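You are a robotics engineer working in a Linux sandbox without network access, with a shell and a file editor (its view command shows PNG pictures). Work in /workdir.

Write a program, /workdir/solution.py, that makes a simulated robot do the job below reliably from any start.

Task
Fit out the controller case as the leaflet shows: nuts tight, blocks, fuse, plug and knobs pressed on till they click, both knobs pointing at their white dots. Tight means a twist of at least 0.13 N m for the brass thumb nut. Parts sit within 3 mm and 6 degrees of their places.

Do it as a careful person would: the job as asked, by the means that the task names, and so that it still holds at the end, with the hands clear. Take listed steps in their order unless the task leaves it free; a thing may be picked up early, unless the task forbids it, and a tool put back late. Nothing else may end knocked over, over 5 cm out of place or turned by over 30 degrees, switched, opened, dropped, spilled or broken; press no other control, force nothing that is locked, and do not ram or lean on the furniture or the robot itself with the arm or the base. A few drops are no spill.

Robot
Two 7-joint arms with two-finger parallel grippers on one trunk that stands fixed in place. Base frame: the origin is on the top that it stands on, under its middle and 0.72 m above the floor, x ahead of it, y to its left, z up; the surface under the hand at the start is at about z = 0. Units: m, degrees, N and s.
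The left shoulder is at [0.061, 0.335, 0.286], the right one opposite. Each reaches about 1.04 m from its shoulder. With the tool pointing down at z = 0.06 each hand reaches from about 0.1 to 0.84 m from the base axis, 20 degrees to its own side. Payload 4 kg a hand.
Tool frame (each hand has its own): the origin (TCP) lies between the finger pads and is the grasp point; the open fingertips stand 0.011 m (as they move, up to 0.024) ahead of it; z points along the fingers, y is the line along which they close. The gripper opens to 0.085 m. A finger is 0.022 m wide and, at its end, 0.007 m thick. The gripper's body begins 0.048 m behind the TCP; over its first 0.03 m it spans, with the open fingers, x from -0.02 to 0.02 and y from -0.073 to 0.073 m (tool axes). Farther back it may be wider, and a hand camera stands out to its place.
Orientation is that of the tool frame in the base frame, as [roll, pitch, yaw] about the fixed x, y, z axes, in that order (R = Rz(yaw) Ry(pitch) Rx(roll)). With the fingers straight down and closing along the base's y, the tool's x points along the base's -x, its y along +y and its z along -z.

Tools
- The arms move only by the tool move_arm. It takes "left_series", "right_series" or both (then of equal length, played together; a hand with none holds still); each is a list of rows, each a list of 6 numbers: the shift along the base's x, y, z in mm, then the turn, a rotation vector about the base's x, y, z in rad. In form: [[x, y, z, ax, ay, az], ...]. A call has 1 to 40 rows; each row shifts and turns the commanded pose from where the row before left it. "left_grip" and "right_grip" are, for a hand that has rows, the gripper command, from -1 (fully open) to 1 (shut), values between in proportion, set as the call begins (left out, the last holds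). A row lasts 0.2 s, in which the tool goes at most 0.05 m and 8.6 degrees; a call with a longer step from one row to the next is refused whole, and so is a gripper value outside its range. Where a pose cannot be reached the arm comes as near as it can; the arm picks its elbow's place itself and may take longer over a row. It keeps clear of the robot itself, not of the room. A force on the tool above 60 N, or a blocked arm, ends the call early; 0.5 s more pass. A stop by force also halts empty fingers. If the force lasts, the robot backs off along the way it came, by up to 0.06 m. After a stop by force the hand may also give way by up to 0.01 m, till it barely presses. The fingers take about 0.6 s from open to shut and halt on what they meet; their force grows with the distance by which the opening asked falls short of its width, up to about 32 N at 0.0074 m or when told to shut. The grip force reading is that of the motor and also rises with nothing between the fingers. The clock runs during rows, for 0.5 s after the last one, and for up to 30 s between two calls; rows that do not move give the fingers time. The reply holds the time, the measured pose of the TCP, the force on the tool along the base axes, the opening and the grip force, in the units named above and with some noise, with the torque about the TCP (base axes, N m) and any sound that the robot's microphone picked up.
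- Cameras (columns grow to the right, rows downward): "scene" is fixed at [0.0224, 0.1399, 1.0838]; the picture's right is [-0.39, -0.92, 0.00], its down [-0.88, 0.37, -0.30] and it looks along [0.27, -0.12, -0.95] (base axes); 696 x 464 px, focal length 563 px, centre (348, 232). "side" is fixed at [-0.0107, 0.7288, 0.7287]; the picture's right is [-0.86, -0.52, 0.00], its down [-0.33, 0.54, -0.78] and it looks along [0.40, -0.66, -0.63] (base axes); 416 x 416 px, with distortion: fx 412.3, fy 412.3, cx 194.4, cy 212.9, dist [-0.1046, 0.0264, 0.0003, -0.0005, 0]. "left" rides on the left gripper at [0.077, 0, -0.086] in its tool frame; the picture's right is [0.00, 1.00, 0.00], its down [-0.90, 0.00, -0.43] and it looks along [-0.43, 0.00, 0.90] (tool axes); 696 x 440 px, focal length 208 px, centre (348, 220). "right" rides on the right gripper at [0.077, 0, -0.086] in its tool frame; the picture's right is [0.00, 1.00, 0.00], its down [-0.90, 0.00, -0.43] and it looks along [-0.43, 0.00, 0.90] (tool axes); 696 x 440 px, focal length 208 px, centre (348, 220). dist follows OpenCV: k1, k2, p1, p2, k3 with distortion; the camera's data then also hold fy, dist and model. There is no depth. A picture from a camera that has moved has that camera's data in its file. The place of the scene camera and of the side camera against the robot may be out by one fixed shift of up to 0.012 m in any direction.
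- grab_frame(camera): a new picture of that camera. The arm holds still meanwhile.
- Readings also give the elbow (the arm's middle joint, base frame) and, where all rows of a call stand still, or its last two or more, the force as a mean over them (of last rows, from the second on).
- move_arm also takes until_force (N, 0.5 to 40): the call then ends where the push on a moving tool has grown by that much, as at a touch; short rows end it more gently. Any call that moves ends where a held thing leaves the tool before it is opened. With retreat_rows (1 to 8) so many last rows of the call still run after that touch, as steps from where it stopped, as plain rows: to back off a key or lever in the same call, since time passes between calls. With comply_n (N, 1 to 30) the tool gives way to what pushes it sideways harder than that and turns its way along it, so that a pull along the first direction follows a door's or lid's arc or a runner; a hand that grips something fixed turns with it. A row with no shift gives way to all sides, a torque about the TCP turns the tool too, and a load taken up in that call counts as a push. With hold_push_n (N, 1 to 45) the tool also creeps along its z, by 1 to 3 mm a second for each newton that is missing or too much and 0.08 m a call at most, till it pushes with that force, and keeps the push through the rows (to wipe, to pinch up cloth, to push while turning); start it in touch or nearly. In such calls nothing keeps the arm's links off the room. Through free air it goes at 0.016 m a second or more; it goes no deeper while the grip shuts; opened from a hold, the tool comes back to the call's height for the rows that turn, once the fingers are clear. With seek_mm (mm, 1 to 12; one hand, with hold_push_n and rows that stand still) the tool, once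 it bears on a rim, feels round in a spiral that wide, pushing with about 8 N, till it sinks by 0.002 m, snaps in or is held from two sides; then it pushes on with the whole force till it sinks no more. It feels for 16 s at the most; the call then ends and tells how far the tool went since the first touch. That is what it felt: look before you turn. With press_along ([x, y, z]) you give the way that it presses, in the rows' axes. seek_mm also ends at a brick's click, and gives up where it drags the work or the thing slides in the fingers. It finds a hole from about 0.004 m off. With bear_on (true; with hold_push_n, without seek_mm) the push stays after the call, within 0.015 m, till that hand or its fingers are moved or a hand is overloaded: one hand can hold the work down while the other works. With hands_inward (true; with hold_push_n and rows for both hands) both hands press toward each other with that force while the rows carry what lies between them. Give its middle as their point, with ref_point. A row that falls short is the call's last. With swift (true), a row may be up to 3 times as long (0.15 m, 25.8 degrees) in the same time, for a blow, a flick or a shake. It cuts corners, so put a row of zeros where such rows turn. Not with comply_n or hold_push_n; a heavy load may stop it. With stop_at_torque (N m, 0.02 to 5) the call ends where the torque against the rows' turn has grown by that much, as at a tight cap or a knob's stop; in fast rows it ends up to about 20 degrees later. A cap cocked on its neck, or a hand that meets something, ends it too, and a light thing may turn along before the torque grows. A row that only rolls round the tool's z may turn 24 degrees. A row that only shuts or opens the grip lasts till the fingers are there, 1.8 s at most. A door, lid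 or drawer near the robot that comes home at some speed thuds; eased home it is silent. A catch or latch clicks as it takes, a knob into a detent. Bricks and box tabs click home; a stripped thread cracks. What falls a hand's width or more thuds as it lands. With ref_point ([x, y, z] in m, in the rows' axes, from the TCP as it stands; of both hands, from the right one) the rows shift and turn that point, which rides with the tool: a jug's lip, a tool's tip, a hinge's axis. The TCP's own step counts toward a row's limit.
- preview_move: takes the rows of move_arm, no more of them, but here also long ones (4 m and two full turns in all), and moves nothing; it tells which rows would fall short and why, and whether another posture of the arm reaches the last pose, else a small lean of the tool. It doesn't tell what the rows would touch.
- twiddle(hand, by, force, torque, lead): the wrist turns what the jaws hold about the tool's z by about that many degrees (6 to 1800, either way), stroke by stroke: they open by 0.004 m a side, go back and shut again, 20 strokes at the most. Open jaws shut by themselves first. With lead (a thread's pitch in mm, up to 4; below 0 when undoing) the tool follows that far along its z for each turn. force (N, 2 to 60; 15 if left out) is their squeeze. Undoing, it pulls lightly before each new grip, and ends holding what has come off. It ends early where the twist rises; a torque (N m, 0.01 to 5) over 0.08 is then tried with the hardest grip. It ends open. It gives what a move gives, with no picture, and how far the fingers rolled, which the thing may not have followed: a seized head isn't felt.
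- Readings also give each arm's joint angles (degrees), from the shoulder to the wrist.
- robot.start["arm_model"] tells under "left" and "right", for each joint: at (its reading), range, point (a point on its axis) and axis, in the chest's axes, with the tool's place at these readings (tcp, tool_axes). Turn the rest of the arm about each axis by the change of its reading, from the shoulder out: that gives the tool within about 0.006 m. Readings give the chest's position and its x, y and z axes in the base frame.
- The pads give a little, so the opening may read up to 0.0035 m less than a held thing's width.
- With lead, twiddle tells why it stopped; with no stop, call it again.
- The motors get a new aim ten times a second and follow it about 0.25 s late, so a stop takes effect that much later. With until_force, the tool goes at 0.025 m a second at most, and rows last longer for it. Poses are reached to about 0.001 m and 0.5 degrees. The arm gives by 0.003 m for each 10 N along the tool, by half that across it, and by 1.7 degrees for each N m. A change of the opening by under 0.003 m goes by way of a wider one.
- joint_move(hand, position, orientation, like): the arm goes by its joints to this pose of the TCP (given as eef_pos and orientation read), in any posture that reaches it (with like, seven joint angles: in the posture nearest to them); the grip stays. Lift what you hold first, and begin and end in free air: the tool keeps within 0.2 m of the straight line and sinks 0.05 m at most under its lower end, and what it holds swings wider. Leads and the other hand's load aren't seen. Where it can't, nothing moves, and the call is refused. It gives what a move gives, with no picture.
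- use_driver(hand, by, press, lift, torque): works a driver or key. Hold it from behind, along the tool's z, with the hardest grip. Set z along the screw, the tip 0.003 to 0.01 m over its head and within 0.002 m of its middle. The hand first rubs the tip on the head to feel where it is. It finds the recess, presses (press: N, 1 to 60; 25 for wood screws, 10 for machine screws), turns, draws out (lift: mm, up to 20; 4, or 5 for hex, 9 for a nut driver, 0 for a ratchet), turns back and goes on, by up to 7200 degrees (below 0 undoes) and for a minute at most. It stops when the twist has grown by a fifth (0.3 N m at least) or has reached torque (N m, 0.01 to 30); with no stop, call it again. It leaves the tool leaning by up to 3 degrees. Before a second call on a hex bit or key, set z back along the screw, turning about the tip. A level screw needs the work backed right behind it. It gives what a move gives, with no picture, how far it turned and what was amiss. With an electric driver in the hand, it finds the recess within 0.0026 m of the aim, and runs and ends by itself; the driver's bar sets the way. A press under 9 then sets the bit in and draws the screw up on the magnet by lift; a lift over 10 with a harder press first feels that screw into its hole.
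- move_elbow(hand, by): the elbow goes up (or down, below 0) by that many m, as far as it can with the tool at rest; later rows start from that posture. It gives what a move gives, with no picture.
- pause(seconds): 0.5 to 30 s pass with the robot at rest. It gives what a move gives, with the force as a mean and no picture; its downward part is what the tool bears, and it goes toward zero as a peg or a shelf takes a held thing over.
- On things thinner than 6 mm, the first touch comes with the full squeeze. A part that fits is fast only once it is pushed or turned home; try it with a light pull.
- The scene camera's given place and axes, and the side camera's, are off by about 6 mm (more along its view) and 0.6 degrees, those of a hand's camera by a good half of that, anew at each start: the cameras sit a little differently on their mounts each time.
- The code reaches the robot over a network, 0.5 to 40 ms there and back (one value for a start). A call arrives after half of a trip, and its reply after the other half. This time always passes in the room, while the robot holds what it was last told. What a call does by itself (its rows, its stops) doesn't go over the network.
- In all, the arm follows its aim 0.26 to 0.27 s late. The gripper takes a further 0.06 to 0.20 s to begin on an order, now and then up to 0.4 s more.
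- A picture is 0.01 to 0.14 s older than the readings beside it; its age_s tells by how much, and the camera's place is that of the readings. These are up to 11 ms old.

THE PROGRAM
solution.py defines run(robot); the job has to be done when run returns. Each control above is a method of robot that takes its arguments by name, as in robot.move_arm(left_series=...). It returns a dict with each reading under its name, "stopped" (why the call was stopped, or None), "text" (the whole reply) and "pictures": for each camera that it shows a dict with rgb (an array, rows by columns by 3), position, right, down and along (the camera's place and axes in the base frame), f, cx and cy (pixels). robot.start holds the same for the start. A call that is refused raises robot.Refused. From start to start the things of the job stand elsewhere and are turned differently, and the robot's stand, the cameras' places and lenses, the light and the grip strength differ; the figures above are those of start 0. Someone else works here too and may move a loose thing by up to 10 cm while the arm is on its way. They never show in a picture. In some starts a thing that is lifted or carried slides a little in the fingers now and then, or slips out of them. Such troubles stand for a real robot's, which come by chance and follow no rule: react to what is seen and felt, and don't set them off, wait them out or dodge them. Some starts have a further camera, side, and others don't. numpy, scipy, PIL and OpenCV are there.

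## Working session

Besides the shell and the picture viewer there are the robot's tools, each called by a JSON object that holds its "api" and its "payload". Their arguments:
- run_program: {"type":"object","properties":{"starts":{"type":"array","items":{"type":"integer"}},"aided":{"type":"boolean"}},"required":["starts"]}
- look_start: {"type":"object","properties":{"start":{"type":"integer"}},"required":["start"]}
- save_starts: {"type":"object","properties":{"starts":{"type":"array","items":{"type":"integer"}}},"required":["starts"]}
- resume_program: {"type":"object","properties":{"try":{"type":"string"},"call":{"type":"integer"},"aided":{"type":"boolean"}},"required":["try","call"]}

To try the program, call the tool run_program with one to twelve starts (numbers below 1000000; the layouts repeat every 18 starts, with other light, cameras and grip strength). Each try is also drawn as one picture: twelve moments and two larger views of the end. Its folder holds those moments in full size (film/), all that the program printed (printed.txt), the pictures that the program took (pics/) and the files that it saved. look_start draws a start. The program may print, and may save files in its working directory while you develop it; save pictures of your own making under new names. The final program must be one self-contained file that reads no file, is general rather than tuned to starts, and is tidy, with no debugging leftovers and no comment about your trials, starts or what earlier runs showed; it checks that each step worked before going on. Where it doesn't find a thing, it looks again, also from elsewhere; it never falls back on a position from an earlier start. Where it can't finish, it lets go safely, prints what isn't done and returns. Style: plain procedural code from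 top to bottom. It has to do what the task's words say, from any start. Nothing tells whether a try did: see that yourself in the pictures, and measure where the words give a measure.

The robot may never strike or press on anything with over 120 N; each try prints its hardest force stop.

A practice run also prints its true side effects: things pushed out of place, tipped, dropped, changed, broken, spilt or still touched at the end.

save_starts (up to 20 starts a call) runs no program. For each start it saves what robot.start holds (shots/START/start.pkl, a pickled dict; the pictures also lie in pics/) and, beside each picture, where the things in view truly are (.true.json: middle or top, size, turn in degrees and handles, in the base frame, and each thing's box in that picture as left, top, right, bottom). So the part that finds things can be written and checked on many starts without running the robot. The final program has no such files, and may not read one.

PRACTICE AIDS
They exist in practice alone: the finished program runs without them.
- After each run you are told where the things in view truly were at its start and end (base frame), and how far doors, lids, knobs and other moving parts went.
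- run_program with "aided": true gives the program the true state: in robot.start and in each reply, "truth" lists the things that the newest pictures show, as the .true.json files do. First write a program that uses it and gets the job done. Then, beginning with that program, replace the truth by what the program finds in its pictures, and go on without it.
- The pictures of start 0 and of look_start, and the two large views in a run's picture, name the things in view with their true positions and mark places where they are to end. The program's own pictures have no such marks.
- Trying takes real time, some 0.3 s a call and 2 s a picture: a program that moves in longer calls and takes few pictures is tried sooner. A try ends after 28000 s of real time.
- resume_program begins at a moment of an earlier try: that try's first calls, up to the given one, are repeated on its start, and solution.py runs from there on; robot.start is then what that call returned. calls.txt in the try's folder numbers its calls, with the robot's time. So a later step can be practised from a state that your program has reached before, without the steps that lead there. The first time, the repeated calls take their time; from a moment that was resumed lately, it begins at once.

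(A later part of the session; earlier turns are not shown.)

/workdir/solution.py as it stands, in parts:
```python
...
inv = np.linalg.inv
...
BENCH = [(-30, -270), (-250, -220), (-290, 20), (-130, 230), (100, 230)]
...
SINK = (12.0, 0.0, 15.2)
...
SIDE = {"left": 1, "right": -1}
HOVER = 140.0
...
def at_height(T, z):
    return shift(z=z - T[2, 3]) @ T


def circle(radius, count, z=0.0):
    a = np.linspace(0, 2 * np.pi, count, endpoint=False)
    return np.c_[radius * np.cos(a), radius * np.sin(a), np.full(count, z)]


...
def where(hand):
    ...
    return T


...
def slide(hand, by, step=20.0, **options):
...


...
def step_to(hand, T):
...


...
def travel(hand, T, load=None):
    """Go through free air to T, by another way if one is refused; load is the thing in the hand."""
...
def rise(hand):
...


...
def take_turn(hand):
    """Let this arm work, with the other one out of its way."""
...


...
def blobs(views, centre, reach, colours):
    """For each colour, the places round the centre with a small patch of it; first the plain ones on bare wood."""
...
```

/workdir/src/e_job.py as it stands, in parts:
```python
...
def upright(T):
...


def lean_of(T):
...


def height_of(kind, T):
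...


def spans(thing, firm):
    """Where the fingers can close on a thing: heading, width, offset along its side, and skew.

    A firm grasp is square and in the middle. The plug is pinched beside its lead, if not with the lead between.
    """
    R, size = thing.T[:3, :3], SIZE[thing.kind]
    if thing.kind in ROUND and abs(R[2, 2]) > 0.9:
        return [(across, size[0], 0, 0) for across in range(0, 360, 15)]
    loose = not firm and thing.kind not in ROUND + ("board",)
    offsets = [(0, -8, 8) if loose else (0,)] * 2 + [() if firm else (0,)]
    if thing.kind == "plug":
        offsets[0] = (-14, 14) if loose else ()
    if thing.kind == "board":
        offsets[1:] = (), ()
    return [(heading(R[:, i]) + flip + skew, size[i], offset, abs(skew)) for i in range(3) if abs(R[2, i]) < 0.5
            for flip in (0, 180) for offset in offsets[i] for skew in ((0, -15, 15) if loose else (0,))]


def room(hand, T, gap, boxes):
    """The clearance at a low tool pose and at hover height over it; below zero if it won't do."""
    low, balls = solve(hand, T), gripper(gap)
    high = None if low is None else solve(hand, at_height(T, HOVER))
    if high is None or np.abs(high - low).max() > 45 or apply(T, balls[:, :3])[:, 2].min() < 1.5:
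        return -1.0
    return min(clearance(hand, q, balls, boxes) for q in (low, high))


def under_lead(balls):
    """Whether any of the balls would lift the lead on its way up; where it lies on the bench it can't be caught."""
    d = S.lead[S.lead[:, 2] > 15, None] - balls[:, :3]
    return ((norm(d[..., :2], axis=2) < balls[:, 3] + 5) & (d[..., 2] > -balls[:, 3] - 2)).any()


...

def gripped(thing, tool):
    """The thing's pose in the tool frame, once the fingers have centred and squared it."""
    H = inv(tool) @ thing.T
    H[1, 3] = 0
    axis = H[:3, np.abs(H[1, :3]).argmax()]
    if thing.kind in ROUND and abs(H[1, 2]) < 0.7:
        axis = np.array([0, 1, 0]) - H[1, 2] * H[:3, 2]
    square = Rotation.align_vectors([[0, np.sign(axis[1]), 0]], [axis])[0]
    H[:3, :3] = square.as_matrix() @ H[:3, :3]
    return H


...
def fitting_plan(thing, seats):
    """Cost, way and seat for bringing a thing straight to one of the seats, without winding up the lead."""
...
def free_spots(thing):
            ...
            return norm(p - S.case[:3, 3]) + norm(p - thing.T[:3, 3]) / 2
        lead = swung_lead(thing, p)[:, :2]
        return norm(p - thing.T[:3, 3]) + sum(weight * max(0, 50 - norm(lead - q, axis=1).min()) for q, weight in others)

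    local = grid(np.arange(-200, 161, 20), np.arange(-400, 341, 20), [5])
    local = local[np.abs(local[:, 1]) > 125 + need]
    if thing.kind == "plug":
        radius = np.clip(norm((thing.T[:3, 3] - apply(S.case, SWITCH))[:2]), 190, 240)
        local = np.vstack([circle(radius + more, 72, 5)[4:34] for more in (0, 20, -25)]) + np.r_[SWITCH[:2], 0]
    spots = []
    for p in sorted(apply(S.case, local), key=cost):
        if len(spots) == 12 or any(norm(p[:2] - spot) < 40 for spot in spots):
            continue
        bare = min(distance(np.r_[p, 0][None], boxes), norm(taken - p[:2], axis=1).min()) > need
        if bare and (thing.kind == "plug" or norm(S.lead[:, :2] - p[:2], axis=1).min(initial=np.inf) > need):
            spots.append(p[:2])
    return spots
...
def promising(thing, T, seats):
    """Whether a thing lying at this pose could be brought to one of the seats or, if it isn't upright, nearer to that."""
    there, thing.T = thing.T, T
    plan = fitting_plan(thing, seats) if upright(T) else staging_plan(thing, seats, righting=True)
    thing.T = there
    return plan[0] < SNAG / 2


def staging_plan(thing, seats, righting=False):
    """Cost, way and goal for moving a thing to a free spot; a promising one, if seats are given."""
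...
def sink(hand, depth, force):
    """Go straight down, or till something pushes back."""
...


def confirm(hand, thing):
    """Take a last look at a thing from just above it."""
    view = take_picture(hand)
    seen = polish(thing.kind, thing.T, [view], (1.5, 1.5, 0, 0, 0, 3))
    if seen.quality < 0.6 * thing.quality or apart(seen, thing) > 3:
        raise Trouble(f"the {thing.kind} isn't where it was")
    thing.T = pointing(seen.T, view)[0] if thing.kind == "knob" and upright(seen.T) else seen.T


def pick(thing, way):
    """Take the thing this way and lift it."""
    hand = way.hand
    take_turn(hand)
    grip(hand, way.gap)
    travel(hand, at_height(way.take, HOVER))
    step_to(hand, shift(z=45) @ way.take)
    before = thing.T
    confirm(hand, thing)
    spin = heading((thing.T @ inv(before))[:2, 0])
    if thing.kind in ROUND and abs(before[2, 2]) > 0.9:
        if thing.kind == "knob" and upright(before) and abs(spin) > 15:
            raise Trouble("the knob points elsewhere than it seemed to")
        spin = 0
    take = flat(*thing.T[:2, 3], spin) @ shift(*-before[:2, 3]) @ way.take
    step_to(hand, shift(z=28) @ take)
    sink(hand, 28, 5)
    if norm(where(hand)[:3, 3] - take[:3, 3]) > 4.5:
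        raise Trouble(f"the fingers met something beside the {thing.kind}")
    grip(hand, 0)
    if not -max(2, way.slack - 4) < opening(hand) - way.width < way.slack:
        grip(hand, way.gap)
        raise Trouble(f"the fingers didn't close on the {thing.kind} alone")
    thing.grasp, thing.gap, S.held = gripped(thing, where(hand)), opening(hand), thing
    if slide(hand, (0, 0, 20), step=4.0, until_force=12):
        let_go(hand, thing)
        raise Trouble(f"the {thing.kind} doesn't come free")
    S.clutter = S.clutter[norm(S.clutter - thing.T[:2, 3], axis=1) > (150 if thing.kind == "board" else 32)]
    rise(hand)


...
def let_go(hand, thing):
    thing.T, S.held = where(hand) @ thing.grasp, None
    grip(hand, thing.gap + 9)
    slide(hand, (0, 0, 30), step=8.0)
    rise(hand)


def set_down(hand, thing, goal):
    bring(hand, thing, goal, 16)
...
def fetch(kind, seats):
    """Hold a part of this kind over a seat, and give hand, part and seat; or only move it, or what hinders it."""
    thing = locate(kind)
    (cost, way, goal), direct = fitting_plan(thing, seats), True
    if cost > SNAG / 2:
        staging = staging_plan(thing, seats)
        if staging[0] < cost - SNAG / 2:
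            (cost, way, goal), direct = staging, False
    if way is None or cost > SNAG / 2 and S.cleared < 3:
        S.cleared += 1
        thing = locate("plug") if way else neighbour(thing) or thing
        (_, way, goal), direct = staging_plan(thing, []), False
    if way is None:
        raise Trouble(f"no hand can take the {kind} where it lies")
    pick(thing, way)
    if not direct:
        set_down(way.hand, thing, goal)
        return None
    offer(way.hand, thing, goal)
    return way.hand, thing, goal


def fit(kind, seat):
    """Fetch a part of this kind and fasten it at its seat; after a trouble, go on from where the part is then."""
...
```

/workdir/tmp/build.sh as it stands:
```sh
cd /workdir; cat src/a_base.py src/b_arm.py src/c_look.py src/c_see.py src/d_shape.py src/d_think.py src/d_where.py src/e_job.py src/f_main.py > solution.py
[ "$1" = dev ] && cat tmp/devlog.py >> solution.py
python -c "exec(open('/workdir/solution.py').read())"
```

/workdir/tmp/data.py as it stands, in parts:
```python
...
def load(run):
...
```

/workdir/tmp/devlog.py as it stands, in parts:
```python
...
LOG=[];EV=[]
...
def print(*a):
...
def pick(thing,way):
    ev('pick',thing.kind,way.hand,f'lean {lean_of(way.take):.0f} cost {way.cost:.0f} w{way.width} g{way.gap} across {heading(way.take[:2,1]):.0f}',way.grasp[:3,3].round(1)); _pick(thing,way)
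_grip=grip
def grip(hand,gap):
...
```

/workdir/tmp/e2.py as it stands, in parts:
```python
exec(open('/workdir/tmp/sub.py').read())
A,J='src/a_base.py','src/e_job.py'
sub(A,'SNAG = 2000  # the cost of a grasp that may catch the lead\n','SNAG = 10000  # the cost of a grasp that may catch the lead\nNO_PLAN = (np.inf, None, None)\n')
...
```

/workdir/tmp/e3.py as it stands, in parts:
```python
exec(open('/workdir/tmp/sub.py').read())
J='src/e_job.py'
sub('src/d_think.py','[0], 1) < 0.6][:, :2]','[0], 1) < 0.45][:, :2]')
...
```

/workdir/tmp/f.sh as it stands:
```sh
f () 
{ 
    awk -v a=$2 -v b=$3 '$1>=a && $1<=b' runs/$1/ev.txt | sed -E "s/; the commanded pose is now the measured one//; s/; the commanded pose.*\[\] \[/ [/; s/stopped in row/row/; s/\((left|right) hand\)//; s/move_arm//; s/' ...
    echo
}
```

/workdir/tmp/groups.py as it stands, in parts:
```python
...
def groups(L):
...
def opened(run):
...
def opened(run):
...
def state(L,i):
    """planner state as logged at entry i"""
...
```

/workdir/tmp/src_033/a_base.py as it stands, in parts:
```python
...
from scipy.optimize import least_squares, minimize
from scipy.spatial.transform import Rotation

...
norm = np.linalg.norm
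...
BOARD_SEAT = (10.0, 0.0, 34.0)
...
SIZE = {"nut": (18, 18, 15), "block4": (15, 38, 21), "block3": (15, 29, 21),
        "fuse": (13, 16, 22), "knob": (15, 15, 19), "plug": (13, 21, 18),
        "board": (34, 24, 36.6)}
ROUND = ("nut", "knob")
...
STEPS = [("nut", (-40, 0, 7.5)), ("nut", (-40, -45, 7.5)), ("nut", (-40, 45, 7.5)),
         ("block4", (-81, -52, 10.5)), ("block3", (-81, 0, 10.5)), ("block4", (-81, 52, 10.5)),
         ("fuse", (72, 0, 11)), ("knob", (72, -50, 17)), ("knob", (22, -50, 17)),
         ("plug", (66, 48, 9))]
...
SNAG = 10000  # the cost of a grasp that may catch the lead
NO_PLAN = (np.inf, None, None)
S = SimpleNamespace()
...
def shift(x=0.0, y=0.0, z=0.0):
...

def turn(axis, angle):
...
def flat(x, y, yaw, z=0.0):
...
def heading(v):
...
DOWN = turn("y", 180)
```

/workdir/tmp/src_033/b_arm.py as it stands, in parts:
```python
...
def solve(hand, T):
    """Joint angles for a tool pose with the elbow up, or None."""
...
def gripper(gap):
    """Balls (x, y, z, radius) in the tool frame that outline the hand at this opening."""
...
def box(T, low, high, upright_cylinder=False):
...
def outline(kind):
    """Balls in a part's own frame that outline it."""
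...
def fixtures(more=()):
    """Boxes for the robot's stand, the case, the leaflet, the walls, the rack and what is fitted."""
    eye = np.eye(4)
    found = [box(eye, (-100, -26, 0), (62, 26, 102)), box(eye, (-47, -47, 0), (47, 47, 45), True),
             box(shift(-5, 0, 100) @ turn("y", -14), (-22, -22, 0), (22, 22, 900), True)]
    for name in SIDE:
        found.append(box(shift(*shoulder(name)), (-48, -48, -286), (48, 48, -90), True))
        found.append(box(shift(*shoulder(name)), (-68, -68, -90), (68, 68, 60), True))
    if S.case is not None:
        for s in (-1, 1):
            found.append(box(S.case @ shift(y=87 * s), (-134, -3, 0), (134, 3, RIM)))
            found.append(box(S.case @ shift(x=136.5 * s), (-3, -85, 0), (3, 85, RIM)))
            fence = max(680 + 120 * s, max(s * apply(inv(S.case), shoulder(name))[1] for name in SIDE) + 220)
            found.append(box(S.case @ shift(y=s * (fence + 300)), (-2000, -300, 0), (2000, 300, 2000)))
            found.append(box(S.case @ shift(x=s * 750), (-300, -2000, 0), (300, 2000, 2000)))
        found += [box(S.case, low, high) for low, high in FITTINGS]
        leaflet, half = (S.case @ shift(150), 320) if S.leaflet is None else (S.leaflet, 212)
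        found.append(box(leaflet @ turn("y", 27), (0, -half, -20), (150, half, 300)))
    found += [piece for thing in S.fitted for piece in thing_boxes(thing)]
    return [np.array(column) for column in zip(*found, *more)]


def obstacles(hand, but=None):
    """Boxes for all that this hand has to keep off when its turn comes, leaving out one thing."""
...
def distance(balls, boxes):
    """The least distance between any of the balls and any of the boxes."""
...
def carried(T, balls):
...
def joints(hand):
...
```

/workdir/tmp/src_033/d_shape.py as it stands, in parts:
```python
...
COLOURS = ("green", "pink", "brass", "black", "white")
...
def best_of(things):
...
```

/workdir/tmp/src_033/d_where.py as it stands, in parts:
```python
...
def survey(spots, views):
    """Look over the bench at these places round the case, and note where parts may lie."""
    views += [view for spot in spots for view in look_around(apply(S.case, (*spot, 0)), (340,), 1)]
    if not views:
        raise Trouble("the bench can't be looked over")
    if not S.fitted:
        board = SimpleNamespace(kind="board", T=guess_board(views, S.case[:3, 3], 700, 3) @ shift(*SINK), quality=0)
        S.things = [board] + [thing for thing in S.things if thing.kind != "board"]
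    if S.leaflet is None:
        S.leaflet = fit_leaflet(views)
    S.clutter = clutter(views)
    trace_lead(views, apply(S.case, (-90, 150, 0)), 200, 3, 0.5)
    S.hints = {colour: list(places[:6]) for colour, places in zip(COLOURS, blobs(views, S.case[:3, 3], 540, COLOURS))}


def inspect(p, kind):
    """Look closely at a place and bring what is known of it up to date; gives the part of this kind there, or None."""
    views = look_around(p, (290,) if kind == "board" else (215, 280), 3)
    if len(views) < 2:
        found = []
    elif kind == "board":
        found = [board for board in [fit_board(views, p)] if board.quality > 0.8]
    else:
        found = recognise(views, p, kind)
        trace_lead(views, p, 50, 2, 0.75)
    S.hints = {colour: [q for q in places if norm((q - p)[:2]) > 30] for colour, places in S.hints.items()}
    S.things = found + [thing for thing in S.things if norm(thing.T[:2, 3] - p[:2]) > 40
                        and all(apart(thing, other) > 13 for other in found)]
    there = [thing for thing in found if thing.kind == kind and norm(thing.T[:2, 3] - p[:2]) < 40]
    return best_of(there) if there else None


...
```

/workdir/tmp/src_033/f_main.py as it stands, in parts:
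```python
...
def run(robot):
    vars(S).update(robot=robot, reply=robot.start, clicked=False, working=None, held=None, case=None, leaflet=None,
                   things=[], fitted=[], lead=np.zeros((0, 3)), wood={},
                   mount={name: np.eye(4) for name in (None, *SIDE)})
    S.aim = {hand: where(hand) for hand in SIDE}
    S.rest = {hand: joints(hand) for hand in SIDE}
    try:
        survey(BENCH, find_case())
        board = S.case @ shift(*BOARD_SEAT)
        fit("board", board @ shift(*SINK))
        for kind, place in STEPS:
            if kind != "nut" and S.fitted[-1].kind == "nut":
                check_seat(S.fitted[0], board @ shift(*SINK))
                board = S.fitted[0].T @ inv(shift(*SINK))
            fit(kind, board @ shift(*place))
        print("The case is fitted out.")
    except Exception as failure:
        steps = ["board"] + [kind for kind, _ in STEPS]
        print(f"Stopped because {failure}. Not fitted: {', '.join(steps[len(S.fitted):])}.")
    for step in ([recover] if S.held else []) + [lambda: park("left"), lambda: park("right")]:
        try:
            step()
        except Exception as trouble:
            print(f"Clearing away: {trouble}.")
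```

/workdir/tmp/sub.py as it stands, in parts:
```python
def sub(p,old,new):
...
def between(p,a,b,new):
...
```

```bash
cd /workdir && export OMP_NUM_THREADS=1 OPENBLAS_NUM_THREADS=1 && rm -rf tmp/src_034 && cp -r src tmp/src_034 && python - <<'E'
exec(open('/workdir/tmp/sub.py').read())
sub('src/b_arm.py','found.append(box(S.case @ shift(x=s * 750), (-300, -2000, 0), (300, 2000, 2000)))','found.append(box(S.case @ shift(x=s * 715 - 35), (-300, -2000, 0), (300, 2000, 2000)))')
between('src/e_job.py','def spans(thing, firm):','def room(','''def spans(thing, firm):
    """Where the fingers can close on a thing: heading, width, offset along its side, and skew.

    A firm grasp is square and in the middle. The plug is pinched beside its lead, if not with the lead between.
    """
    R, size, loose = thing.T[:3, :3], SIZE[thing.kind], not firm and thing.kind != "board"
    if thing.kind in ROUND and abs(R[2, 2]) > 0.9:
        return [(across, size[0], offset, 0) for across in range(0, 360, 15) for offset in (0, -6, 6)[:1 + 2 * loose]]
    if thing.kind in ROUND:
        R = np.c_[(0, 0, 1), np.cross(R[:, 2], (0, 0, 1)), R[:, 2]]
    offsets = [(0, -4, 4, -8, 8) if loose else (0,)] * 2 + [(0, -4, 4, -8, 8) if loose else ()]
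    if thing.kind == "plug":
        offsets[0] = (-14, 14) if loose else ()
    if thing.kind == "board":
        offsets[1] = ()
    return [(heading(R[:, i]) + flip + skew, size[i], offset, abs(skew)) for i in range(3) if abs(R[2, i]) < 0.5
            for flip in (0, 180) for offset in offsets[i] for skew in (0, -15, 15)[:1 + 2 * loose]]


''')
between('src/e_job.py','def under_lead(balls):','def gripped(','''def lead_met(balls, above):
    """How many points of the lead are at the balls, or up to so far above them; on the bench it can't be caught."""
    d = S.lead[S.lead[:, 2] > 15, None] - balls[:, :3]
    d[..., 2] -= np.clip(d[..., 2], 0, above)
    return (norm(d, axis=2) < balls[:, 3] + 5).any(1).sum()


def approach(thing, way):
    """The cost and start of the last leg to a grasp: straight down or, to get past the lead, along or across the fingers."""
    fingers = np.vstack([carried(way.take, gripper(gap)) for gap in (way.gap, way.width)])
    body = np.vstack([carried(thing.T @ np.diag([k, k, k, 1]), outline(thing.kind)) for k in (0.3, 1)])
    lifted = fingers if thing.kind == "plug" else np.vstack([fingers, body])
    options = [(lead_met(lifted, 200), np.zeros(3))]
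    if options[0][0] and thing.kind != "board":
        side = way.take[:3, 0] * (1, 1, 0) / norm(way.take[:2, 0])
        for entry in (-40 * way.take[:3, 2], 35 * side + (0, 0, 4), -35 * side + (0, 0, 4)):
            legs = [shift(*entry * share) for share in (0.25, 0.5, 0.75, 1)]
            met = lead_met(carried(legs[-1], lifted), 200) + sum(lead_met(carried(leg, fingers), 0) for leg in [np.eye(4)] + legs)
            if met < options[-1][0] and all(room(way.hand, leg @ way.take, way.gap, way.boxes) > 2
                                            and distance(carried(leg, body), way.boxes) > 2 for leg in legs[1::2]):
                options.append((met, entry))
    met, entry = options[-1]
    return (300 if thing.kind == "plug" else SNAG) * (met > 0) + min(5 * met, 500) + norm(entry), entry


def grasps(thing, leans, firm):
    """The ways in which the hands can take a thing where it lies, the handiest first; more at random after troubles."""
    height, ways = height_of(thing.kind, thing.T), []
    tips = 12 if thing.kind == "board" else np.clip(height - 11, 3, 8) if upright(thing.T) else 2.5
    for hand in S.hands:
        boxes = obstacles(hand, thing)
        for (across, width, offset, skew), lean in itertools.product(spans(thing, firm), leans):
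            c, s = np.cos(np.radians(lean)), np.sin(np.radians(lean))
            middle = flat(*thing.T[:2, 3], across - 90, thing.T[2, 3] - height / 2 + tips + 9 * c + 11 * abs(s))
            for back in (0, 3, 6, 9) if lean and not offset and not upright(thing.T) else (0,):
                T = middle @ shift(offset - back * np.sign(s)) @ turn("y", -lean) @ DOWN @ shift(z=-15)
                for spare in (20, 12) if skew else (10, 7) if firm and thing.kind == "plug" else (20, 12, 7):
                    free = room(hand, T, width + spare, boxes)
                    if free > max(0, 1 + spare / 5 - S.troubles / 2):
                        way = SimpleNamespace(hand=hand, take=T, width=width, gap=width + spare, boxes=boxes,
                                              grasp=gripped(thing, T),
                                              slack=(6 if firm else 12) if skew or thing.kind == "plug" else 1.5)
                        way.cost, way.entry = approach(thing, way)
                        way.cost += 10 * (back + abs(offset) + skew) + 4 * abs(lean) + 6 * (20 - spare) - 6 * min(free, 10)
                        way.cost += np.abs(solve(hand, T) - joints(hand)).max() / 4 + 40 * (hand != S.working)
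                        way.cost += np.random.uniform(0, 40 * S.troubles)
                        ways.append(way)
                        break
    return sorted(ways, key=lambda way: way.cost)


''')
sub('src/e_job.py','''    there, thing.T = thing.T, T
    plan = fitting_plan(thing, seats) if upright(T) else staging_plan(thing, seats, righting=True)
    thing.T = there
''','''    now = thing.T, S.lead
    thing.T, S.lead = T, S.lead[:0] if thing.kind == "plug" else S.lead
    plan = fitting_plan(thing, seats) if upright(T) else staging_plan(thing, seats, righting=True)
    thing.T, S.lead = now
''')
E
cat > tmp/t_snag.py <<'E'
exec(open('/workdir/tmp/groups.py').read())
import re
for run in sys.argv[1:]:
    ev=open(f'runs/{run}/ev.txt').read().splitlines(); L=None
    for a,b in zip(ev,ev[1:]):
        m=re.search(r'inspect (\w+) .* #(\d+)\+(\d) -> \w+\[(-?\d+), (-?\d+)',a)
        if m and (re.search(r'plan (99|10)\d\d',b) or 'staging' in b+'' or 'plan inf' in b):
            L=L or opened(run); i=int(m[2])+int(m[3]); 
            if i>=len(L): continue
            state(L,i); k=m[1]; p=np.array([int(m[4]),int(m[5])])
            t=min([t for t in S.things if t.kind==k],key=lambda t:norm(t.T[:2,3]-p),default=None)
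            if t is None or k=='plug' or 'start21' in run or 'start35' in run: continue
            board=S.case@shift(*BOARD_SEAT); seat=board@shift(*STEPS[len(S.fitted)-1][1]); seats=[seat@turn('z',y) for y in {"nut": range(0, 360, 15), "block4": (0, 180), "block3": (0, 180), "fuse": (0, 180)}.get(k, (0,))]
            t0=time.time(); f=fitting_plan(t,seats); s=staging_plan(t,seats) if f[0]>5000 else NO_PLAN
            d=lambda r:r[1] and f"{r[0]:.0f} {r[1].hand[0]}{lean_of(r[1].take):.0f} e{r[1].entry.round().astype(int).tolist()}"
            print(run,m[2],k,p,'was',b.split(' ',1)[1][:14],'| fit',d(f),'| stage',d(s),round(time.time()-t0),flush=True)
E
(python tmp/t_snag.py 034_start{19,25,28,31} | grep -v ^cal > tmp/p1.txt & python tmp/t_snag.py 034_start33 029_start{0,7,13,10} | grep -v ^cal > tmp/p2.txt; wait); cat tmp/p1.txt tmp/p2.txt
```

```text
034_start19 65 block4 [ 658 -276] was plan 9987.86 | fit 10096 r0 e[0, 0, 0] | stage 277 r15 e[-7, 7, 39] 7
034_start19 79 fuse [ 941 -615] was plan inf | fit None | stage 121 r45 e[0, 0, 0] 0
034_start25 33 nut [344 189] was plan 9940.41 | fit 10051 r0 e[-9, 34, 4] | stage 60 r0 e[0, 0, 40] 22
034_start25 50 nut [311 347] was plan inf | fit None | stage 1 r15 e[0, 0, 0] 4
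034_start25 78 block4 [249 152] was plan 10049.27 | fit 10187 r0 e[0, 0, 0] | stage 123 r15 e[-1, 10, 39] 15
034_start28 26 nut [118 279] was plan inf | fit None | stage 121 r45 e[0, 0, 0] 3
034_start28 37 nut [338 197] was plan 9942.57 | fit -38 r0 e[0, 0, 0] | stage None 2
034_start28 72 block3 [287 137] was plan 9923.97 | fit 10155 r0 e[0, 0, 0] | stage 10192 r0 e[0, 0, 0] 8
034_start31 57 block4 [339 130] was plan 10031.45 | fit 10133 r15 e[-8, 34, 4] | stage 122 r15 e[-8, 34, 4] 6
034_start31 64 block4 [339 130] was plan 10039.53 | fit 10210 r15 e[0, 0, 0] | stage 10170 r0 e[0, 0, 0] 8
034_start31 71 block4 [339 130] was plan 10044.76 | fit 10079 r15 e[-8, 34, 4] | stage 123 r15 e[-8, 34, 4] 9
034_start33 64 block4 [ 236 -126] was plan inf | fit None | stage 56 l15 e[-1, 10, 39] 3
034_start33 138 knob [ 371 -110] was plan 9970.58 | fit 10097 l0 e[0, 0, 0] | stage 10077 r0 e[0, 0, 0] 12
029_start0 57 block3 [381 137] was plan inf | fit None | stage 77 r15 e[0, 0, 0] 7
029_start0 64 block3 [381 137] was plan inf | fit None | stage 64 r15 e[0, 0, 0] 3
029_start7 33 nut [344 189] was plan 9932.45 | fit 10131 r0 e[0, 0, 0] | stage 55 r0 e[0, 0, 40] 268
029_start7 50 nut [312 347] was plan inf | fit None | stage 1 r15 e[0, 0, 0] 3
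029_start7 81 block4 [249 152] was plan 10025.05 | fit 29 r0 e[0, 0, 0] | stage None 0
029_start7 92 block4 [349 126] was plan inf | fit None | stage 1 r15 e[0, 0, 0] 3
029_start10 26 nut [118 279] was plan inf | fit None | stage 122 r45 e[0, 0, 0] 6
029_start10 40 nut [338 197] was plan 9940.03 | fit 10101 r0 e[0, 0, 0] | stage 60 r15 e[0, 0, 0] 57
```

```bash
cd /workdir && export OMP_NUM_THREADS=1 OPENBLAS_NUM_THREADS=1 && python - <<'E'
exec(open('/workdir/tmp/sub.py').read())
between('src/e_job.py','def lead_met(balls, above):','def grasps(','''def lead_met(lead, balls, above):
    """How many points of the lead are at the balls, or up to so far above them."""
    balls = balls[balls[:, 2] - balls[:, 3] < lead[:, 2].max(initial=0) + 5]
    over = lead[:, 2:] - balls[:, 2]
    return (np.hypot(cdist(lead[:, :2], balls[:, :2]), over - np.clip(over, 0, above)) < balls[:, 3] + 5).any(1).sum()


def approach(thing, way, lead):
    """The cost and start of the last leg to a grasp: straight down or, to get past the lead, along or across the fingers."""
    fingers = np.vstack([carried(way.take, gripper(gap)) for gap in (way.gap, way.width)])
    body = np.vstack([carried(thing.T @ np.diag([k, k, k, 1]), outline(thing.kind)) for k in (0.3, 1)])
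    lifted = fingers if thing.kind == "plug" else np.vstack([fingers, body])
    least, best = lead_met(lead, lifted, 200), np.zeros(3)
    side = way.take[:3, 0] * (35, 35, 0) / norm(way.take[:2, 0])
    for entry, moving in ((-40 * way.take[:3, 2], lifted), (side + (0, 0, 4), fingers), (-side + (0, 0, 4), fingers)):
        met = least and lead_met(lead - entry, lifted, 200)
        if met < least:
            met += max(lead_met(lead - entry * share, moving, 0) for share in np.linspace(0, 1, 5))
        if met < least and all(room(way.hand, leg @ way.take, way.gap, way.boxes) > 2
                               and distance(carried(leg, body), way.boxes) > 2 for leg in (shift(*entry / 2), shift(*entry))):
            least, best = met, entry
    return (300 if thing.kind == "plug" else SNAG) * (least > 0) + min(10 * least, 500) + norm(best), best


''')
sub('src/e_job.py','''    for hand in S.hands:
        boxes = obstacles(hand, thing)
        for (across''','''    lead = S.lead[(S.lead[:, 2] > 15) & (norm(S.lead - thing.T[:3, 3], axis=1) < 170)]
    lead = np.unique(np.round(lead / 3), axis=0) * 3
    for hand in S.hands:
        boxes = obstacles(hand, thing)
        for (across''')
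sub('src/e_job.py','approach(thing, way)\n                        way.cost +=','approach(thing, way, lead)\n                        way.cost +=')
sub('src/a_base.py','from scipy.spatial.transform import Rotation','from scipy.spatial.distance import cdist\nfrom scipy.spatial.transform import Rotation')
E
(python tmp/t_snag.py 034_start{19,25,28,31} | grep -v ^cal > tmp/p1.txt & python tmp/t_snag.py 034_start33 029_start{0,7,13,10} | grep -v ^cal > tmp/p2.txt; wait); cat tmp/p1.txt tmp/p2.txt
```

```text
034_start19 65 block4 [ 658 -276] was plan 9987.86 | fit 10106 r0 e[0, 0, 40] | stage 10141 r0 e[0, 0, 40] 3
034_start19 79 fuse [ 941 -615] was plan inf | fit None | stage 121 r45 e[0, 0, 0] 0
034_start25 33 nut [344 189] was plan 9940.41 | fit 10049 r0 e[9, 34, 4] | stage 56 r0 e[-18, 30, 4] 12
034_start25 50 nut [311 347] was plan inf | fit None | stage 1 r15 e[0, 0, 0] 3
034_start25 78 block4 [249 152] was plan 10049.27 | fit 10252 r0 e[35, 5, 4] | stage 123 r15 e[-1, 10, 39] 5
034_start28 26 nut [118 279] was plan inf | fit None | stage 121 r45 e[0, 0, 0] 3
034_start28 37 nut [338 197] was plan 9942.57 | fit -38 r0 e[0, 0, 0] | stage None 1
034_start28 72 block3 [287 137] was plan 9923.97 | fit 10280 r0 e[0, 0, 40] | stage 10278 r0 e[-6, 35, 4] 4
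034_start31 57 block4 [339 130] was plan 10031.45 | fit 10183 r15 e[-8, 34, 4] | stage 122 r15 e[-8, 34, 4] 3
034_start31 64 block4 [339 130] was plan 10039.53 | fit 10335 r15 e[0, 0, 0] | stage 10275 r0 e[0, 0, 0] 4
034_start31 71 block4 [339 130] was plan 10044.76 | fit 10074 r15 e[-8, 34, 4] | stage 123 r15 e[-8, 34, 4] 3
034_start33 64 block4 [ 236 -126] was plan inf | fit None | stage 56 l15 e[-1, 10, 39] 2
034_start33 138 knob [ 371 -110] was plan 9970.58 | fit 10114 r0 e[0, 0, 40] | stage 10125 r0 e[0, 0, 40] 8
029_start0 57 block3 [381 137] was plan inf | fit None | stage 77 r15 e[0, 0, 0] 3
029_start0 64 block3 [381 137] was plan inf | fit None | stage 64 r15 e[0, 0, 0] 2
029_start7 33 nut [344 189] was plan 9932.45 | fit 10186 r0 e[0, 35, 4] | stage 50 r0 e[-18, 30, 4] 22
029_start7 50 nut [312 347] was plan inf | fit None | stage 1 r15 e[0, 0, 0] 3
029_start7 81 block4 [249 152] was plan 10025.05 | fit 29 r0 e[0, 0, 0] | stage None 0
029_start7 92 block4 [349 126] was plan inf | fit None | stage 1 r15 e[0, 0, 0] 2
029_start10 26 nut [118 279] was plan inf | fit None | stage 122 r45 e[0, 0, 0] 3
029_start10 40 nut [338 197] was plan 9940.03 | fit 10122 r0 e[-34, 9, 4] | stage 60 r15 e[0, 0, 0] 19
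```

```bash
cd /workdir && export OMP_NUM_THREADS=1 OPENBLAS_NUM_THREADS=1 && grep -h -B1 "isn't where" runs/0{29,33,34}_start*/ev.txt | grep confirm | cut -c1-150; echo; grep -h " confirm " runs/0{33,34}_start*/ev.txt | sed -E 's/.*lean ([0-9]+) ([a-z0-9]+)\[.* q([-0-9.]+).*/\3 \2 \1/' | sort -n | head -24 | tr '\n' ';'; echo; grep -h " check_hold " runs/0{33,34}_start*/ev.txt | sed -E 's/.*lean ([0-9]+) ([a-z0-9]+)\[.* q([-0-9.]+).*/\3 \2 \1/' | sort -n | head -12 | tr '\n' ';'; echo;  grep -h " height_seen " runs/0{33,34}_start*/ev.txt | sed -E 's/.*#[0-9]+ ([a-z0-9.]+) ([a-z0-9]+)\[.* q([-0-9.]+).*/\3 \2 \1/' | sort -n | head -12 | tr '\n' ';'; echo; grep -h " twist " runs/0{33,34}_start*/ev.txt | awk '{print $3}' | sort -n | uniq -c | tr '\n' ';'; grep -c REFUSED runs/0{33,34}_start*/ev.txt | tr '\n' ' '
```

```text
511 confirm #43 right lean 0 nut[225, 248, 8] y0 t0 q0.33 (err [4.4, -1.9, -0.5] 0 tilt 0) moved [4.2, -2.6, 0.0] 
529 confirm #69 left lean 0 nut[419, -2, 8] y-170 t0 q1.59 (err [-2.6, -1.6, -0.5] 0 tilt 0) moved [-1.8, -4.5, 0.0] 
596 confirm #78 left lean 0 nut[404, -19, 8] y-1 t0 q1.29 (err [2.4, 1.2, -0.5] 0 tilt 0) moved [5.1, -0.9, 0.0] 
620 confirm #82 left lean 0 nut[399, -18, 8] y4 t0 q1.56 (err [-3.3, 1.7, -0.5] 0 tilt 0) moved [-5.1, -0.3, 0.0] 
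817 confirm #106 right lean 0 nut[419, 0, 8] y-3 t0 q1.65 (err [-2.6, -0.4, -0.5] 0 tilt 0) moved [-1.8, -3.5, 0.0] 
891 confirm #115 right lean 0 nut[404, -20, 8] y2 t0 q1.30 (err [2.8, 1.2, -0.5] 0 tilt 0) moved [5.2, 1.8, 0.0] 
917 confirm #119 right lean 0 nut[399, -22, 8] y-10 t0 q1.66 (err [-2.2, -0.6, -0.5] 0 tilt 0) moved [-4.2, -2.6, 0.0] 
999 confirm #88 right lean 0 block4[322, 194, 10] y97 t0 q0.10 (err [6.6, 3.6, -0.5] -1 tilt 0) moved [6.2, 3.4, 0.0] 
939 confirm #54 right lean 0 block3[462, -310, 10] y-7 t0 q0.09 (err [-1.6, 2.5, -0.5] -3 tilt 0) moved [-1.3, 2.5, 0.0] 
781 confirm #61 right lean 0 block4[372, 207, 10] y174 t0 q0.16 (err [-3.9, -2.5, -0.5] -0 tilt 0) moved [-3.3, -2.4, 0.0] 
168 confirm #29 left lean 0 nut[493, 277, 8] y-2 t0 q0.17 (err [2.7, 0.5, -0.5] 0 tilt 0) moved [2.2, -0.0, 0.0] 
1227 confirm #133 right lean 45 plug[120, 112, 9] y165 t90 q0.81 (err [1.3, 2.1, 0.3] 86 tilt 90) moved [1.1, 1.9, 0.0] 

0.09 block3 0;0.16 block4 0;0.17 nut 0;0.81 plug 45;0.84 plug 45;0.92 plug 45;0.95 plug 45;0.95 plug 45;1.07 plug 45;1.07 plug 45;1.11 plug 45;1.12 nut 45;1.13 plug 0;1.14 plug 0;1.15 plug 0;1.15 plug 0;1.16 plug 0;1.16 plug 0;1.16 plug 0;1.17 block4 30;1.18 block4 15;1.18 plug 0;1.19 knob 0;1.20 plug 0;
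0.58 plug 0;0.61 plug 0;0.62 plug 0;0.65 plug 0;0.73 plug 0;0.86 nut 0;0.91 fuse 0;0.93 fuse 0;0.95 nut 0;0.95 nut 0;0.97 fuse 0;0.97 nut 0;
1.18 nut 0.29;1.20 nut 0.44;1.20 plug 0.07;1.24 block3 0.22;1.25 nut 0.14;1.25 nut 0.48;1.26 nut 0.72;1.27 nut 0.42;1.27 plug 0.76;1.28 nut 1.0;1.29 nut 0.31;1.29 nut 0.38;
      1 0.14;      2 0.15;      3 0.16;      5 0.17;      2 0.18;      4 0.19;      9 0.2;      6 0.21;      6 0.22;      4 0.23;      4 0.24;      3 0.25;      2 0.26;      1 0.27;      1 0.29;      1 0.3;runs/033_start20/ev.txt:0 runs/033_start21/ev.txt:0 runs/033_start22/ev.txt:0 runs/033_start23/ev.txt:0 runs/033_start24/ev.txt:0 runs/033_start27/ev.txt:0 runs/033_start29/ev.txt:0 runs/033_start30/ev.txt:0 runs/034_start19/ev.txt:0 runs/034_start25/ev.txt:0 runs/034_start28/ev.txt:0 runs/034_start31/ev.txt:0 runs/034_start33/ev.txt:0 runs/034_start34/ev.txt:0 runs/034_start35/ev.txt:0 runs/034_start45/ev.txt:0 
```

```bash
cd /workdir && export OMP_NUM_THREADS=1 OPENBLAS_NUM_THREADS=1 && python - <<'E'
exec(open('/workdir/tmp/sub.py').read())
sub('src/e_job.py','seen.quality < 0.6 * thing.quality','seen.quality < 0.45 * thing.quality')
sub('src/e_job.py','''    hand = way.hand
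    take_turn(hand)
    grip(hand, way.gap)
    travel(hand, at_height(way.take, HOVER))
    step_to(hand, shift(z=45) @ way.take)
''','''    hand, aside = way.hand, shift(*way.entry[:2])
    take_turn(hand)
    grip(hand, way.gap)
    travel(hand, at_height(aside @ way.take, HOVER))
    step_to(hand, shift(z=45) @ aside @ way.take)
''')
sub('src/e_job.py','''    step_to(hand, shift(z=28) @ take)
    sink(hand, 28, 5)
    if norm(''','''    step_to(hand, shift(z=max(28, way.entry[2])) @ aside @ take)
    for leg in ((0, 0, min(0, way.entry[2] - 28)), -way.entry):
        if any(leg) and slide(hand, leg, step=3.0, until_force=5):
            break
    if norm(''')
sub('src/e_job.py','''    if slide(hand, (0, 0, 20), step=4.0, until_force=12):
''','''    if any(slide(hand, leg, step=4.0, until_force=12) for leg in (way.entry, (0, 0, 20)) if any(leg)):
''')
sub('src/e_job.py','''    slide(hand, (0, 0, 30), step=8.0)
    rise(hand)


def set_down''','''    slide(hand, -30 * where(hand)[:3, 2], step=8.0)
    rise(hand)


def set_down''')
sub('src/e_job.py','circle(radius + more, 72, 5)[4:34]','circle(radius + more, 72, 5)[4:25]')
sub('src/e_job.py','cost > SNAG / 2 and S.cleared < 3','cost > SNAG / 2 and S.cleared < 2')
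sub('src/d_where.py','''    S.hints = {colour: list(places[:6]) for colour, places in zip(COLOURS, blobs(views, S.case[:3, 3], 540, COLOURS))}
''','''    S.hints = {colour: sorted(places[:12], key=lambda p: any(norm(p - q) < 20 for q in S.empty))[:7]
               for colour, places in zip(COLOURS, blobs(views, S.case[:3, 3], 540, COLOURS))}
''')
sub('src/d_where.py','''    return best_of(there) if there else None
''','''    S.empty += [] if there else [p]
    return best_of(there) if there else None
''')
sub('src/f_main.py','things=[], fitted=[],','things=[], fitted=[], empty=[],')
sub('tmp/devlog.py',"across {heading(way.take[:2,1]):.0f}',way.grasp[:3,3].round(1))","across {heading(way.take[:2,1]):.0f}',way.grasp[:3,3].round(1),'e',way.entry.round())")
E
cat > tmp/mkresume.py <<'E'
# usage: mkresume.py RUN TIME [EXTRA]  -> solution.py continuing with the step that begins at TIME; prints call number
import sys,pickle,os,re,base64,zlib,numpy as np
run,t=sys.argv[1],float(sys.argv[2]); extra=sys.argv[3] if len(sys.argv)>3 else ''
L=pickle.load(open(f'/workdir/runs/{run}/log.pkl','rb'))
e=next(e for e in L[1:] if e['t']>t+1); prev=[e for e in L[1:] if e['t']<=t+1][-1]
st=dict(case=L[0]['case'],mount=L[0]['mount'],hands=L[0]['hands'],rest=L[0]['rest'],wood=L[0]['wood'],leaflet=L[0]['leaflet'],working=prev['cam'],lead=e['lead'],things=e['things'],fitted=e['fitted'])
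os.system('sh /workdir/tmp/build.sh dev')
open('/workdir/solution.py','a').write(f'''
import base64,zlib
ST=pickle.loads(zlib.decompress(base64.b64decode({base64.b64encode(zlib.compress(pickle.dumps(st)))!r})))
def _run(robot):
    vars(S).update(ST,robot=robot,reply=robot.start,clicked=False,held=None,empty=[],hints={{}},clutter=np.zeros((1,2)))
    S.things=[SimpleNamespace(kind=k,T=T,quality=q) for k,T,q in ST['things']]; S.fitted=[SimpleNamespace(kind=k,T=T) for k,T in ST['fitted']]
    S.aim={{h:where(h) for h in SIDE}}; LOG[0].update(ST); S.troubles=0
    survey(BENCH,[])
    board=S.fitted[0].T@inv(shift(*SINK))
    {extra or "for kind,place in STEPS[len(S.fitted)-1:]: fit(kind,board@shift(*place))"}
    print('done')
''')
for l in open(f'/workdir/runs/{run}/calls.txt'):
    m=re.match(r'\s*(\d+)\D.*?([\d.]+) s',l)
    if m and abs(float(m[2])-t)<2.5: print(l.strip()[:130])
E
head -3 runs/034_start31/calls.txt | cut -c1-200; python tmp/mkresume.py 034_start31 1102; grep -n "def learn_wood" -A14 src/d_shape.py
```

```text
1 3.7 s joint_move
2 10.7 s joint_move
3 11.7 s pause
678 1100.7 s joint_move
679 1101.7 s pause
680 1101.7 s grab_frame
118:def learn_wood(views):
119-    """The colour of the bench beside the case, as this camera shows it."""
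120-    points = apply(S.case, grid(np.arange(-150, 100, 10), np.r_[-260:-140:10, 150:260:10], [0]))[None]
121-    seen = [tones(sample(view.rgb, project(view, points)))[sample(view.free, project(view, points)) > 0.99]
122-            for view in views]
123-    S.wood[views[0].hand] = np.median(np.vstack(seen), axis=0)
124-
125-
126-def hues(view):
127-    """For each colour, how much each pixel looks like it; only thin things count as orange, the lead's colour."""
128-    if not view.hues:
129-        colour = tones(blur(view.rgb, 0.8)) - S.wood[view.hand]
130-        nearness = np.stack([-((colour[..., 1:] - np.float32(h)) ** 2).sum(2) / 0.012 for h in HUES.values()])
131-        nearness = np.exp(nearness - nearness.max(0))
132-        shares = dict(zip(HUES, nearness / nearness.sum(0)))
```

{"api": "resume_program", "payload": {"try": "034_start31", "call": 680, "aided": true}}

```text
start 31: the program ran to its end; ended at 1475 s after 208 calls; force stops 0; side effects: none; picture: runs/035_start31/film.png
truly, at the start (base frame, m): circuit board middle [0.382, -0.286, 0.018], turned 16.0 degrees; brass thumb nut middle [0.221, 0.25, 0.008], turned 106.0 degrees; brass thumb nut middle [0.318, 0.194, 0.008], turned 116.0 degrees; brass thumb nut middle [0.49, 0.276, 0.008], turned -81.0 degrees; four-way terminal block middle [0.339, 0.13, 0.011], turned 103.0 degrees; three-way terminal block middle [0.228, 0.211, 0.011], turned -17.0 degrees; four-way terminal block middle [0.43, 0.257, 0.011], turned -59.0 degrees; pointer knob middle [0.502, 0.235, 0.01], turned -112.0 degrees; pointer knob middle [0.388, 0.222, 0.01], turned 160.0 degrees; cube fuse middle [0.075, -0.192, 0.011], turned 23.0 degrees; switch plug middle [0.496, 0.178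, 0.009], turned -172.0 degrees; orange switch lead middle [0.381, 0.136, 0.044]; controller leaflet middle [0.679, 0.01, 0.133], turned -90.0 degrees
truly, at the end (base frame, m): circuit board middle [0.405, 0.01, 0.049], turned -90.0 degrees; brass thumb nut middle [0.365, 0.055, 0.041], turned 111.0 degrees; brass thumb nut middle [0.365, -0.035, 0.041], turned 70.0 degrees; brass thumb nut middle [0.365, 0.01, 0.041], turned -148.0 degrees; four-way terminal block middle [0.324, -0.042, 0.044], turned 90.0 degrees; three-way terminal block middle [0.324, 0.01, 0.044], turned -90.0 degrees; four-way terminal block middle [0.324, 0.062, 0.044], turned -90.0 degrees; pointer knob middle [0.427, -0.04, 0.051], turned -89.0 degrees; pointer knob middle [0.477, -0.04, 0.051], turned -91.0 degrees; cube fuse middle [0.477, 0.011, 0.046], turned 90.0 degrees; switch plug middle [0.471, 0.058, 0.043], turned -88.0 degrees; orange switch lead middle [0.384, 0.062, 0.064]; folded orange t-shirt middle [0.399, 0.548, 0.029], turned -89.0 degrees; controller leaflet middle [0.679, 0.01, 0.133], turned -90.0 degrees; folded orange t-shirt middle [0.406, 0.551, 0.009], turned -91.0 degrees
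1226 plug: the plug slipped out of the fingers
1256 plug: the fingers didn't close on the plug alone
1411 plug: the plug slipped out of the fingers
1475 done
wall 457 MB 215
```

```bash
cd /workdir && source tmp/f.sh && f 035_start31 1100 1500 | grep -v "plan inf" | cut -c1-150
```

```text
1117 survey 5 leaflet [587.0, 10.0]
1117 == fit plug
1132 inspect plug [111.0, 164.0, 9.0] #6+3 -> plug[125, 156, 7] y74 t90 q1.12 (err [-0.2, -0.2, -0.5] 0 tilt 90) | others: []
1132 staging plug (1053, right, 0, [195.0, 210.0, 6.0], -0.0, -1)
1132 pick plug right lean 0 cost 1053 w18 g38 across -106 [4.0, 0.0, 20.0] e [-34.0, 10.0, 4.0]
1153 confirm #9 right lean 0 plug[125, 156, 7] y73 t90 q1.42 (err [-0.4, -0.0, -0.5] -1 tilt 90) moved [-0.2, 0.1, 0.0] 
1160 shut 18.4 [121.4, 157.4, 26.1]
1173 {until_force: 3} -> row 8 : the force on the tool changed [] [194.9, 213.5, 26.1] F [-0.8, -0.7, 0.6] gap 18.2
1188 inspect plug [195.0, 210.0, 7.0] #10+3 -> plug[183, 222, 7] y38 t90 q1.10 (err [0.4, 0.3, -0.5] 1 tilt 90) | others: []
1188 staging plug (685, left, 45, [366.0, 257.0, 9.0], 1.0, -243)
1188 pick plug left lean 45 cost 685 w21 g41 across -52 [1.5, 0.0, 27.8] e [-28.0, -22.0, 4.0]
1216 confirm #13 left lean 45 plug[183, 222, 7] y35 t90 q1.15 (err [0.4, 0.1, -0.5] -2 tilt 90) moved [0.1, -0.2, 0.0] 
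1223 shut 22.0 [198.5, 233.4, 29.4]
1226 slip at [187.0, 223.0, 33.0] (, slide, <genexpr>, pick)
1226 PRINT plug: the plug slipped out of the fingers
1237 inspect plug [172.0, 212.0, 10.0] #14+3 -> plug[167, 209, 7] y68 t90 q1.16 (err [-0.4, 0.7, -0.5] -0 tilt 90) | others: []
1237 staging plug (810, left, 45, [383.0, 249.0, 9.0], 1.0, -240)
1237 pick plug left lean 45 cost 810 w21 g41 across -37 [1.5, 0.0, 27.8] e [17.0, 23.0, 28.0]
1248 confirm #17 left lean 45 plug[166, 209, 7] y64 t90 q1.10 (err [-0.7, 0.7, -0.5] -4 tilt 90) moved [-0.3, -0.1, 0.0] 
1254 shut 1.9 [181.9, 223.8, 31.9]
1256 PRINT plug: the fingers didnt close on the plug alone
1268 inspect plug [166.0, 209.0, 7.0] #18+3 -> plug[168, 202, 7] y78 t90 q1.18 (err [0.3, 0.8, -0.5] 0 tilt 90) | others: []
1268 staging plug (1158, right, 0, [195.0, 210.0, 6.0], 0.0, 24)
1268 pick plug right lean 0 cost 1158 w21 g41 across -12 [8.0, 0.0, 20.0] e [0.0, 0.0, 40.0]
1294 confirm #21 right lean 0 plug[167, 201, 7] y78 t90 q1.53 (err [-0.5, 0.3, -0.5] 0 tilt 90) moved [-0.8, -0.5, 0.0] 
1300 shut 21.5 [165.5, 193.8, 26.5]
1312 {until_force: 3} -> row 8 : the force on the tool changed [] [188.1, 207.0, 26.2] F [-0.7, 0.3, 1.1] gap 21.5
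1325 inspect plug [195.0, 210.0, 6.0] #22+3 -> plug[193, 211, 7] y-125 t90 q1.22 (err [0.4, 0.0, -0.5] -180 tilt 90) | others: []
1325 staging plug (630, right, 45, [195.0, 210.0, 9.0], 1.0, 10)
1325 pick plug right lean 45 cost 630 w21 g41 across 145 [1.5, 0.0, 27.8] e [-16.0, -23.0, 28.0]
1346 confirm #25 right lean 45 plug[194, 211, 7] y-125 t90 q1.28 (err [0.7, -0.3, -0.5] 180 tilt 90) moved [0.2, -0.4, 0.0] 
1352 shut 21.4 [183.7, 195.7, 27.7]
1371 {until_force: 3} -> row 8 : the force on the tool changed [] [215.7, 214.1, 27.0] F [-0.8, 0.1, 0.0] gap 20.9
1384 inspect plug [195.0, 211.0, 9.0] #26+3 -> plug[185, 209, 10] y-82 t95 q1.32 (err [-1.0, 0.0, 1.1] -116 tilt 90) | others: []
1384 staging plug (736, right, 45, [195.0, 210.0, 9.0], 1.0, 61)
1384 pick plug right lean 45 cost 736 w21 g41 across 109 [0.4, 0.0, 25.9] e [0.0, 0.0, 0.0]
1398 confirm #29 right lean 45 plug[186, 209, 10] y-82 t95 q1.46 (err [-0.4, -0.5, 1.1] -116 tilt 90) moved [0.6, -0.5, 0.0] 
1402 shut 24.9 [203.2, 214.6, 28.2]
1411 slip at [209.0, 189.0, 284.0] (joint_move, swing, <genexpr>, travel)
1411 PRINT plug: the plug slipped out of the fingers
1421 inspect plug [193.0, 185.0, 10.0] #30+3 -> None | others: [plug[107, 117, 9] y55 t0 q0.74 (err [-0.3, -0.5, 0.0] 1 tilt 0)]
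1434 inspect plug [107.0, 117.0, 9.0] #33+3 -> plug[107, 117, 9] y55 t0 q1.44 (err [-0.3, -0.2, 0.0] 1 tilt 0) | others: []
1434 pick plug right lean 0 cost 140 w21 g31 across -35 [0.0, 0.0, 22.0] e [0.0, 0.0, 0.0]
1446 confirm #36 right lean 0 plug[107, 116, 9] y57 t0 q1.52 (err [-0.5, -0.5, 0.0] 3 tilt 0) moved [-0.1, -0.3, 0.0] 
1451 shut 21.7 [106.1, 116.8, 33.7]
1459 check_hold #37 right lean 0 plug[471, 59, 68] y0 t1 q0.65 (err [-1.3, -1.5, -0.9] 0 tilt 15) moved [-0.2, -0.0, 0.5] pitch -1.1 believed err [-0.
1462 {until_force: 12} -> row 8 : the force on the tool changed [] [470.7, 58.2, 72.6] F [-0.4, -2.1, 1.2] gap 21.3
1466 {hold_push_n: 16, seek_mm: 3} -> row 2 : it sank and bears again, or i [heard: snap] [470.6, 58.5, 65.9] F [0.5, 1.5, 0.9] gap 21.3
1475 height_seen #39 0.04 plug[471, 59, 43] y2 t0 q1.47 (err [0.4, 0.7, 0.2] -0 tilt 1) off [0.4, 0.3, 0.2]
1475 PRINT done
```

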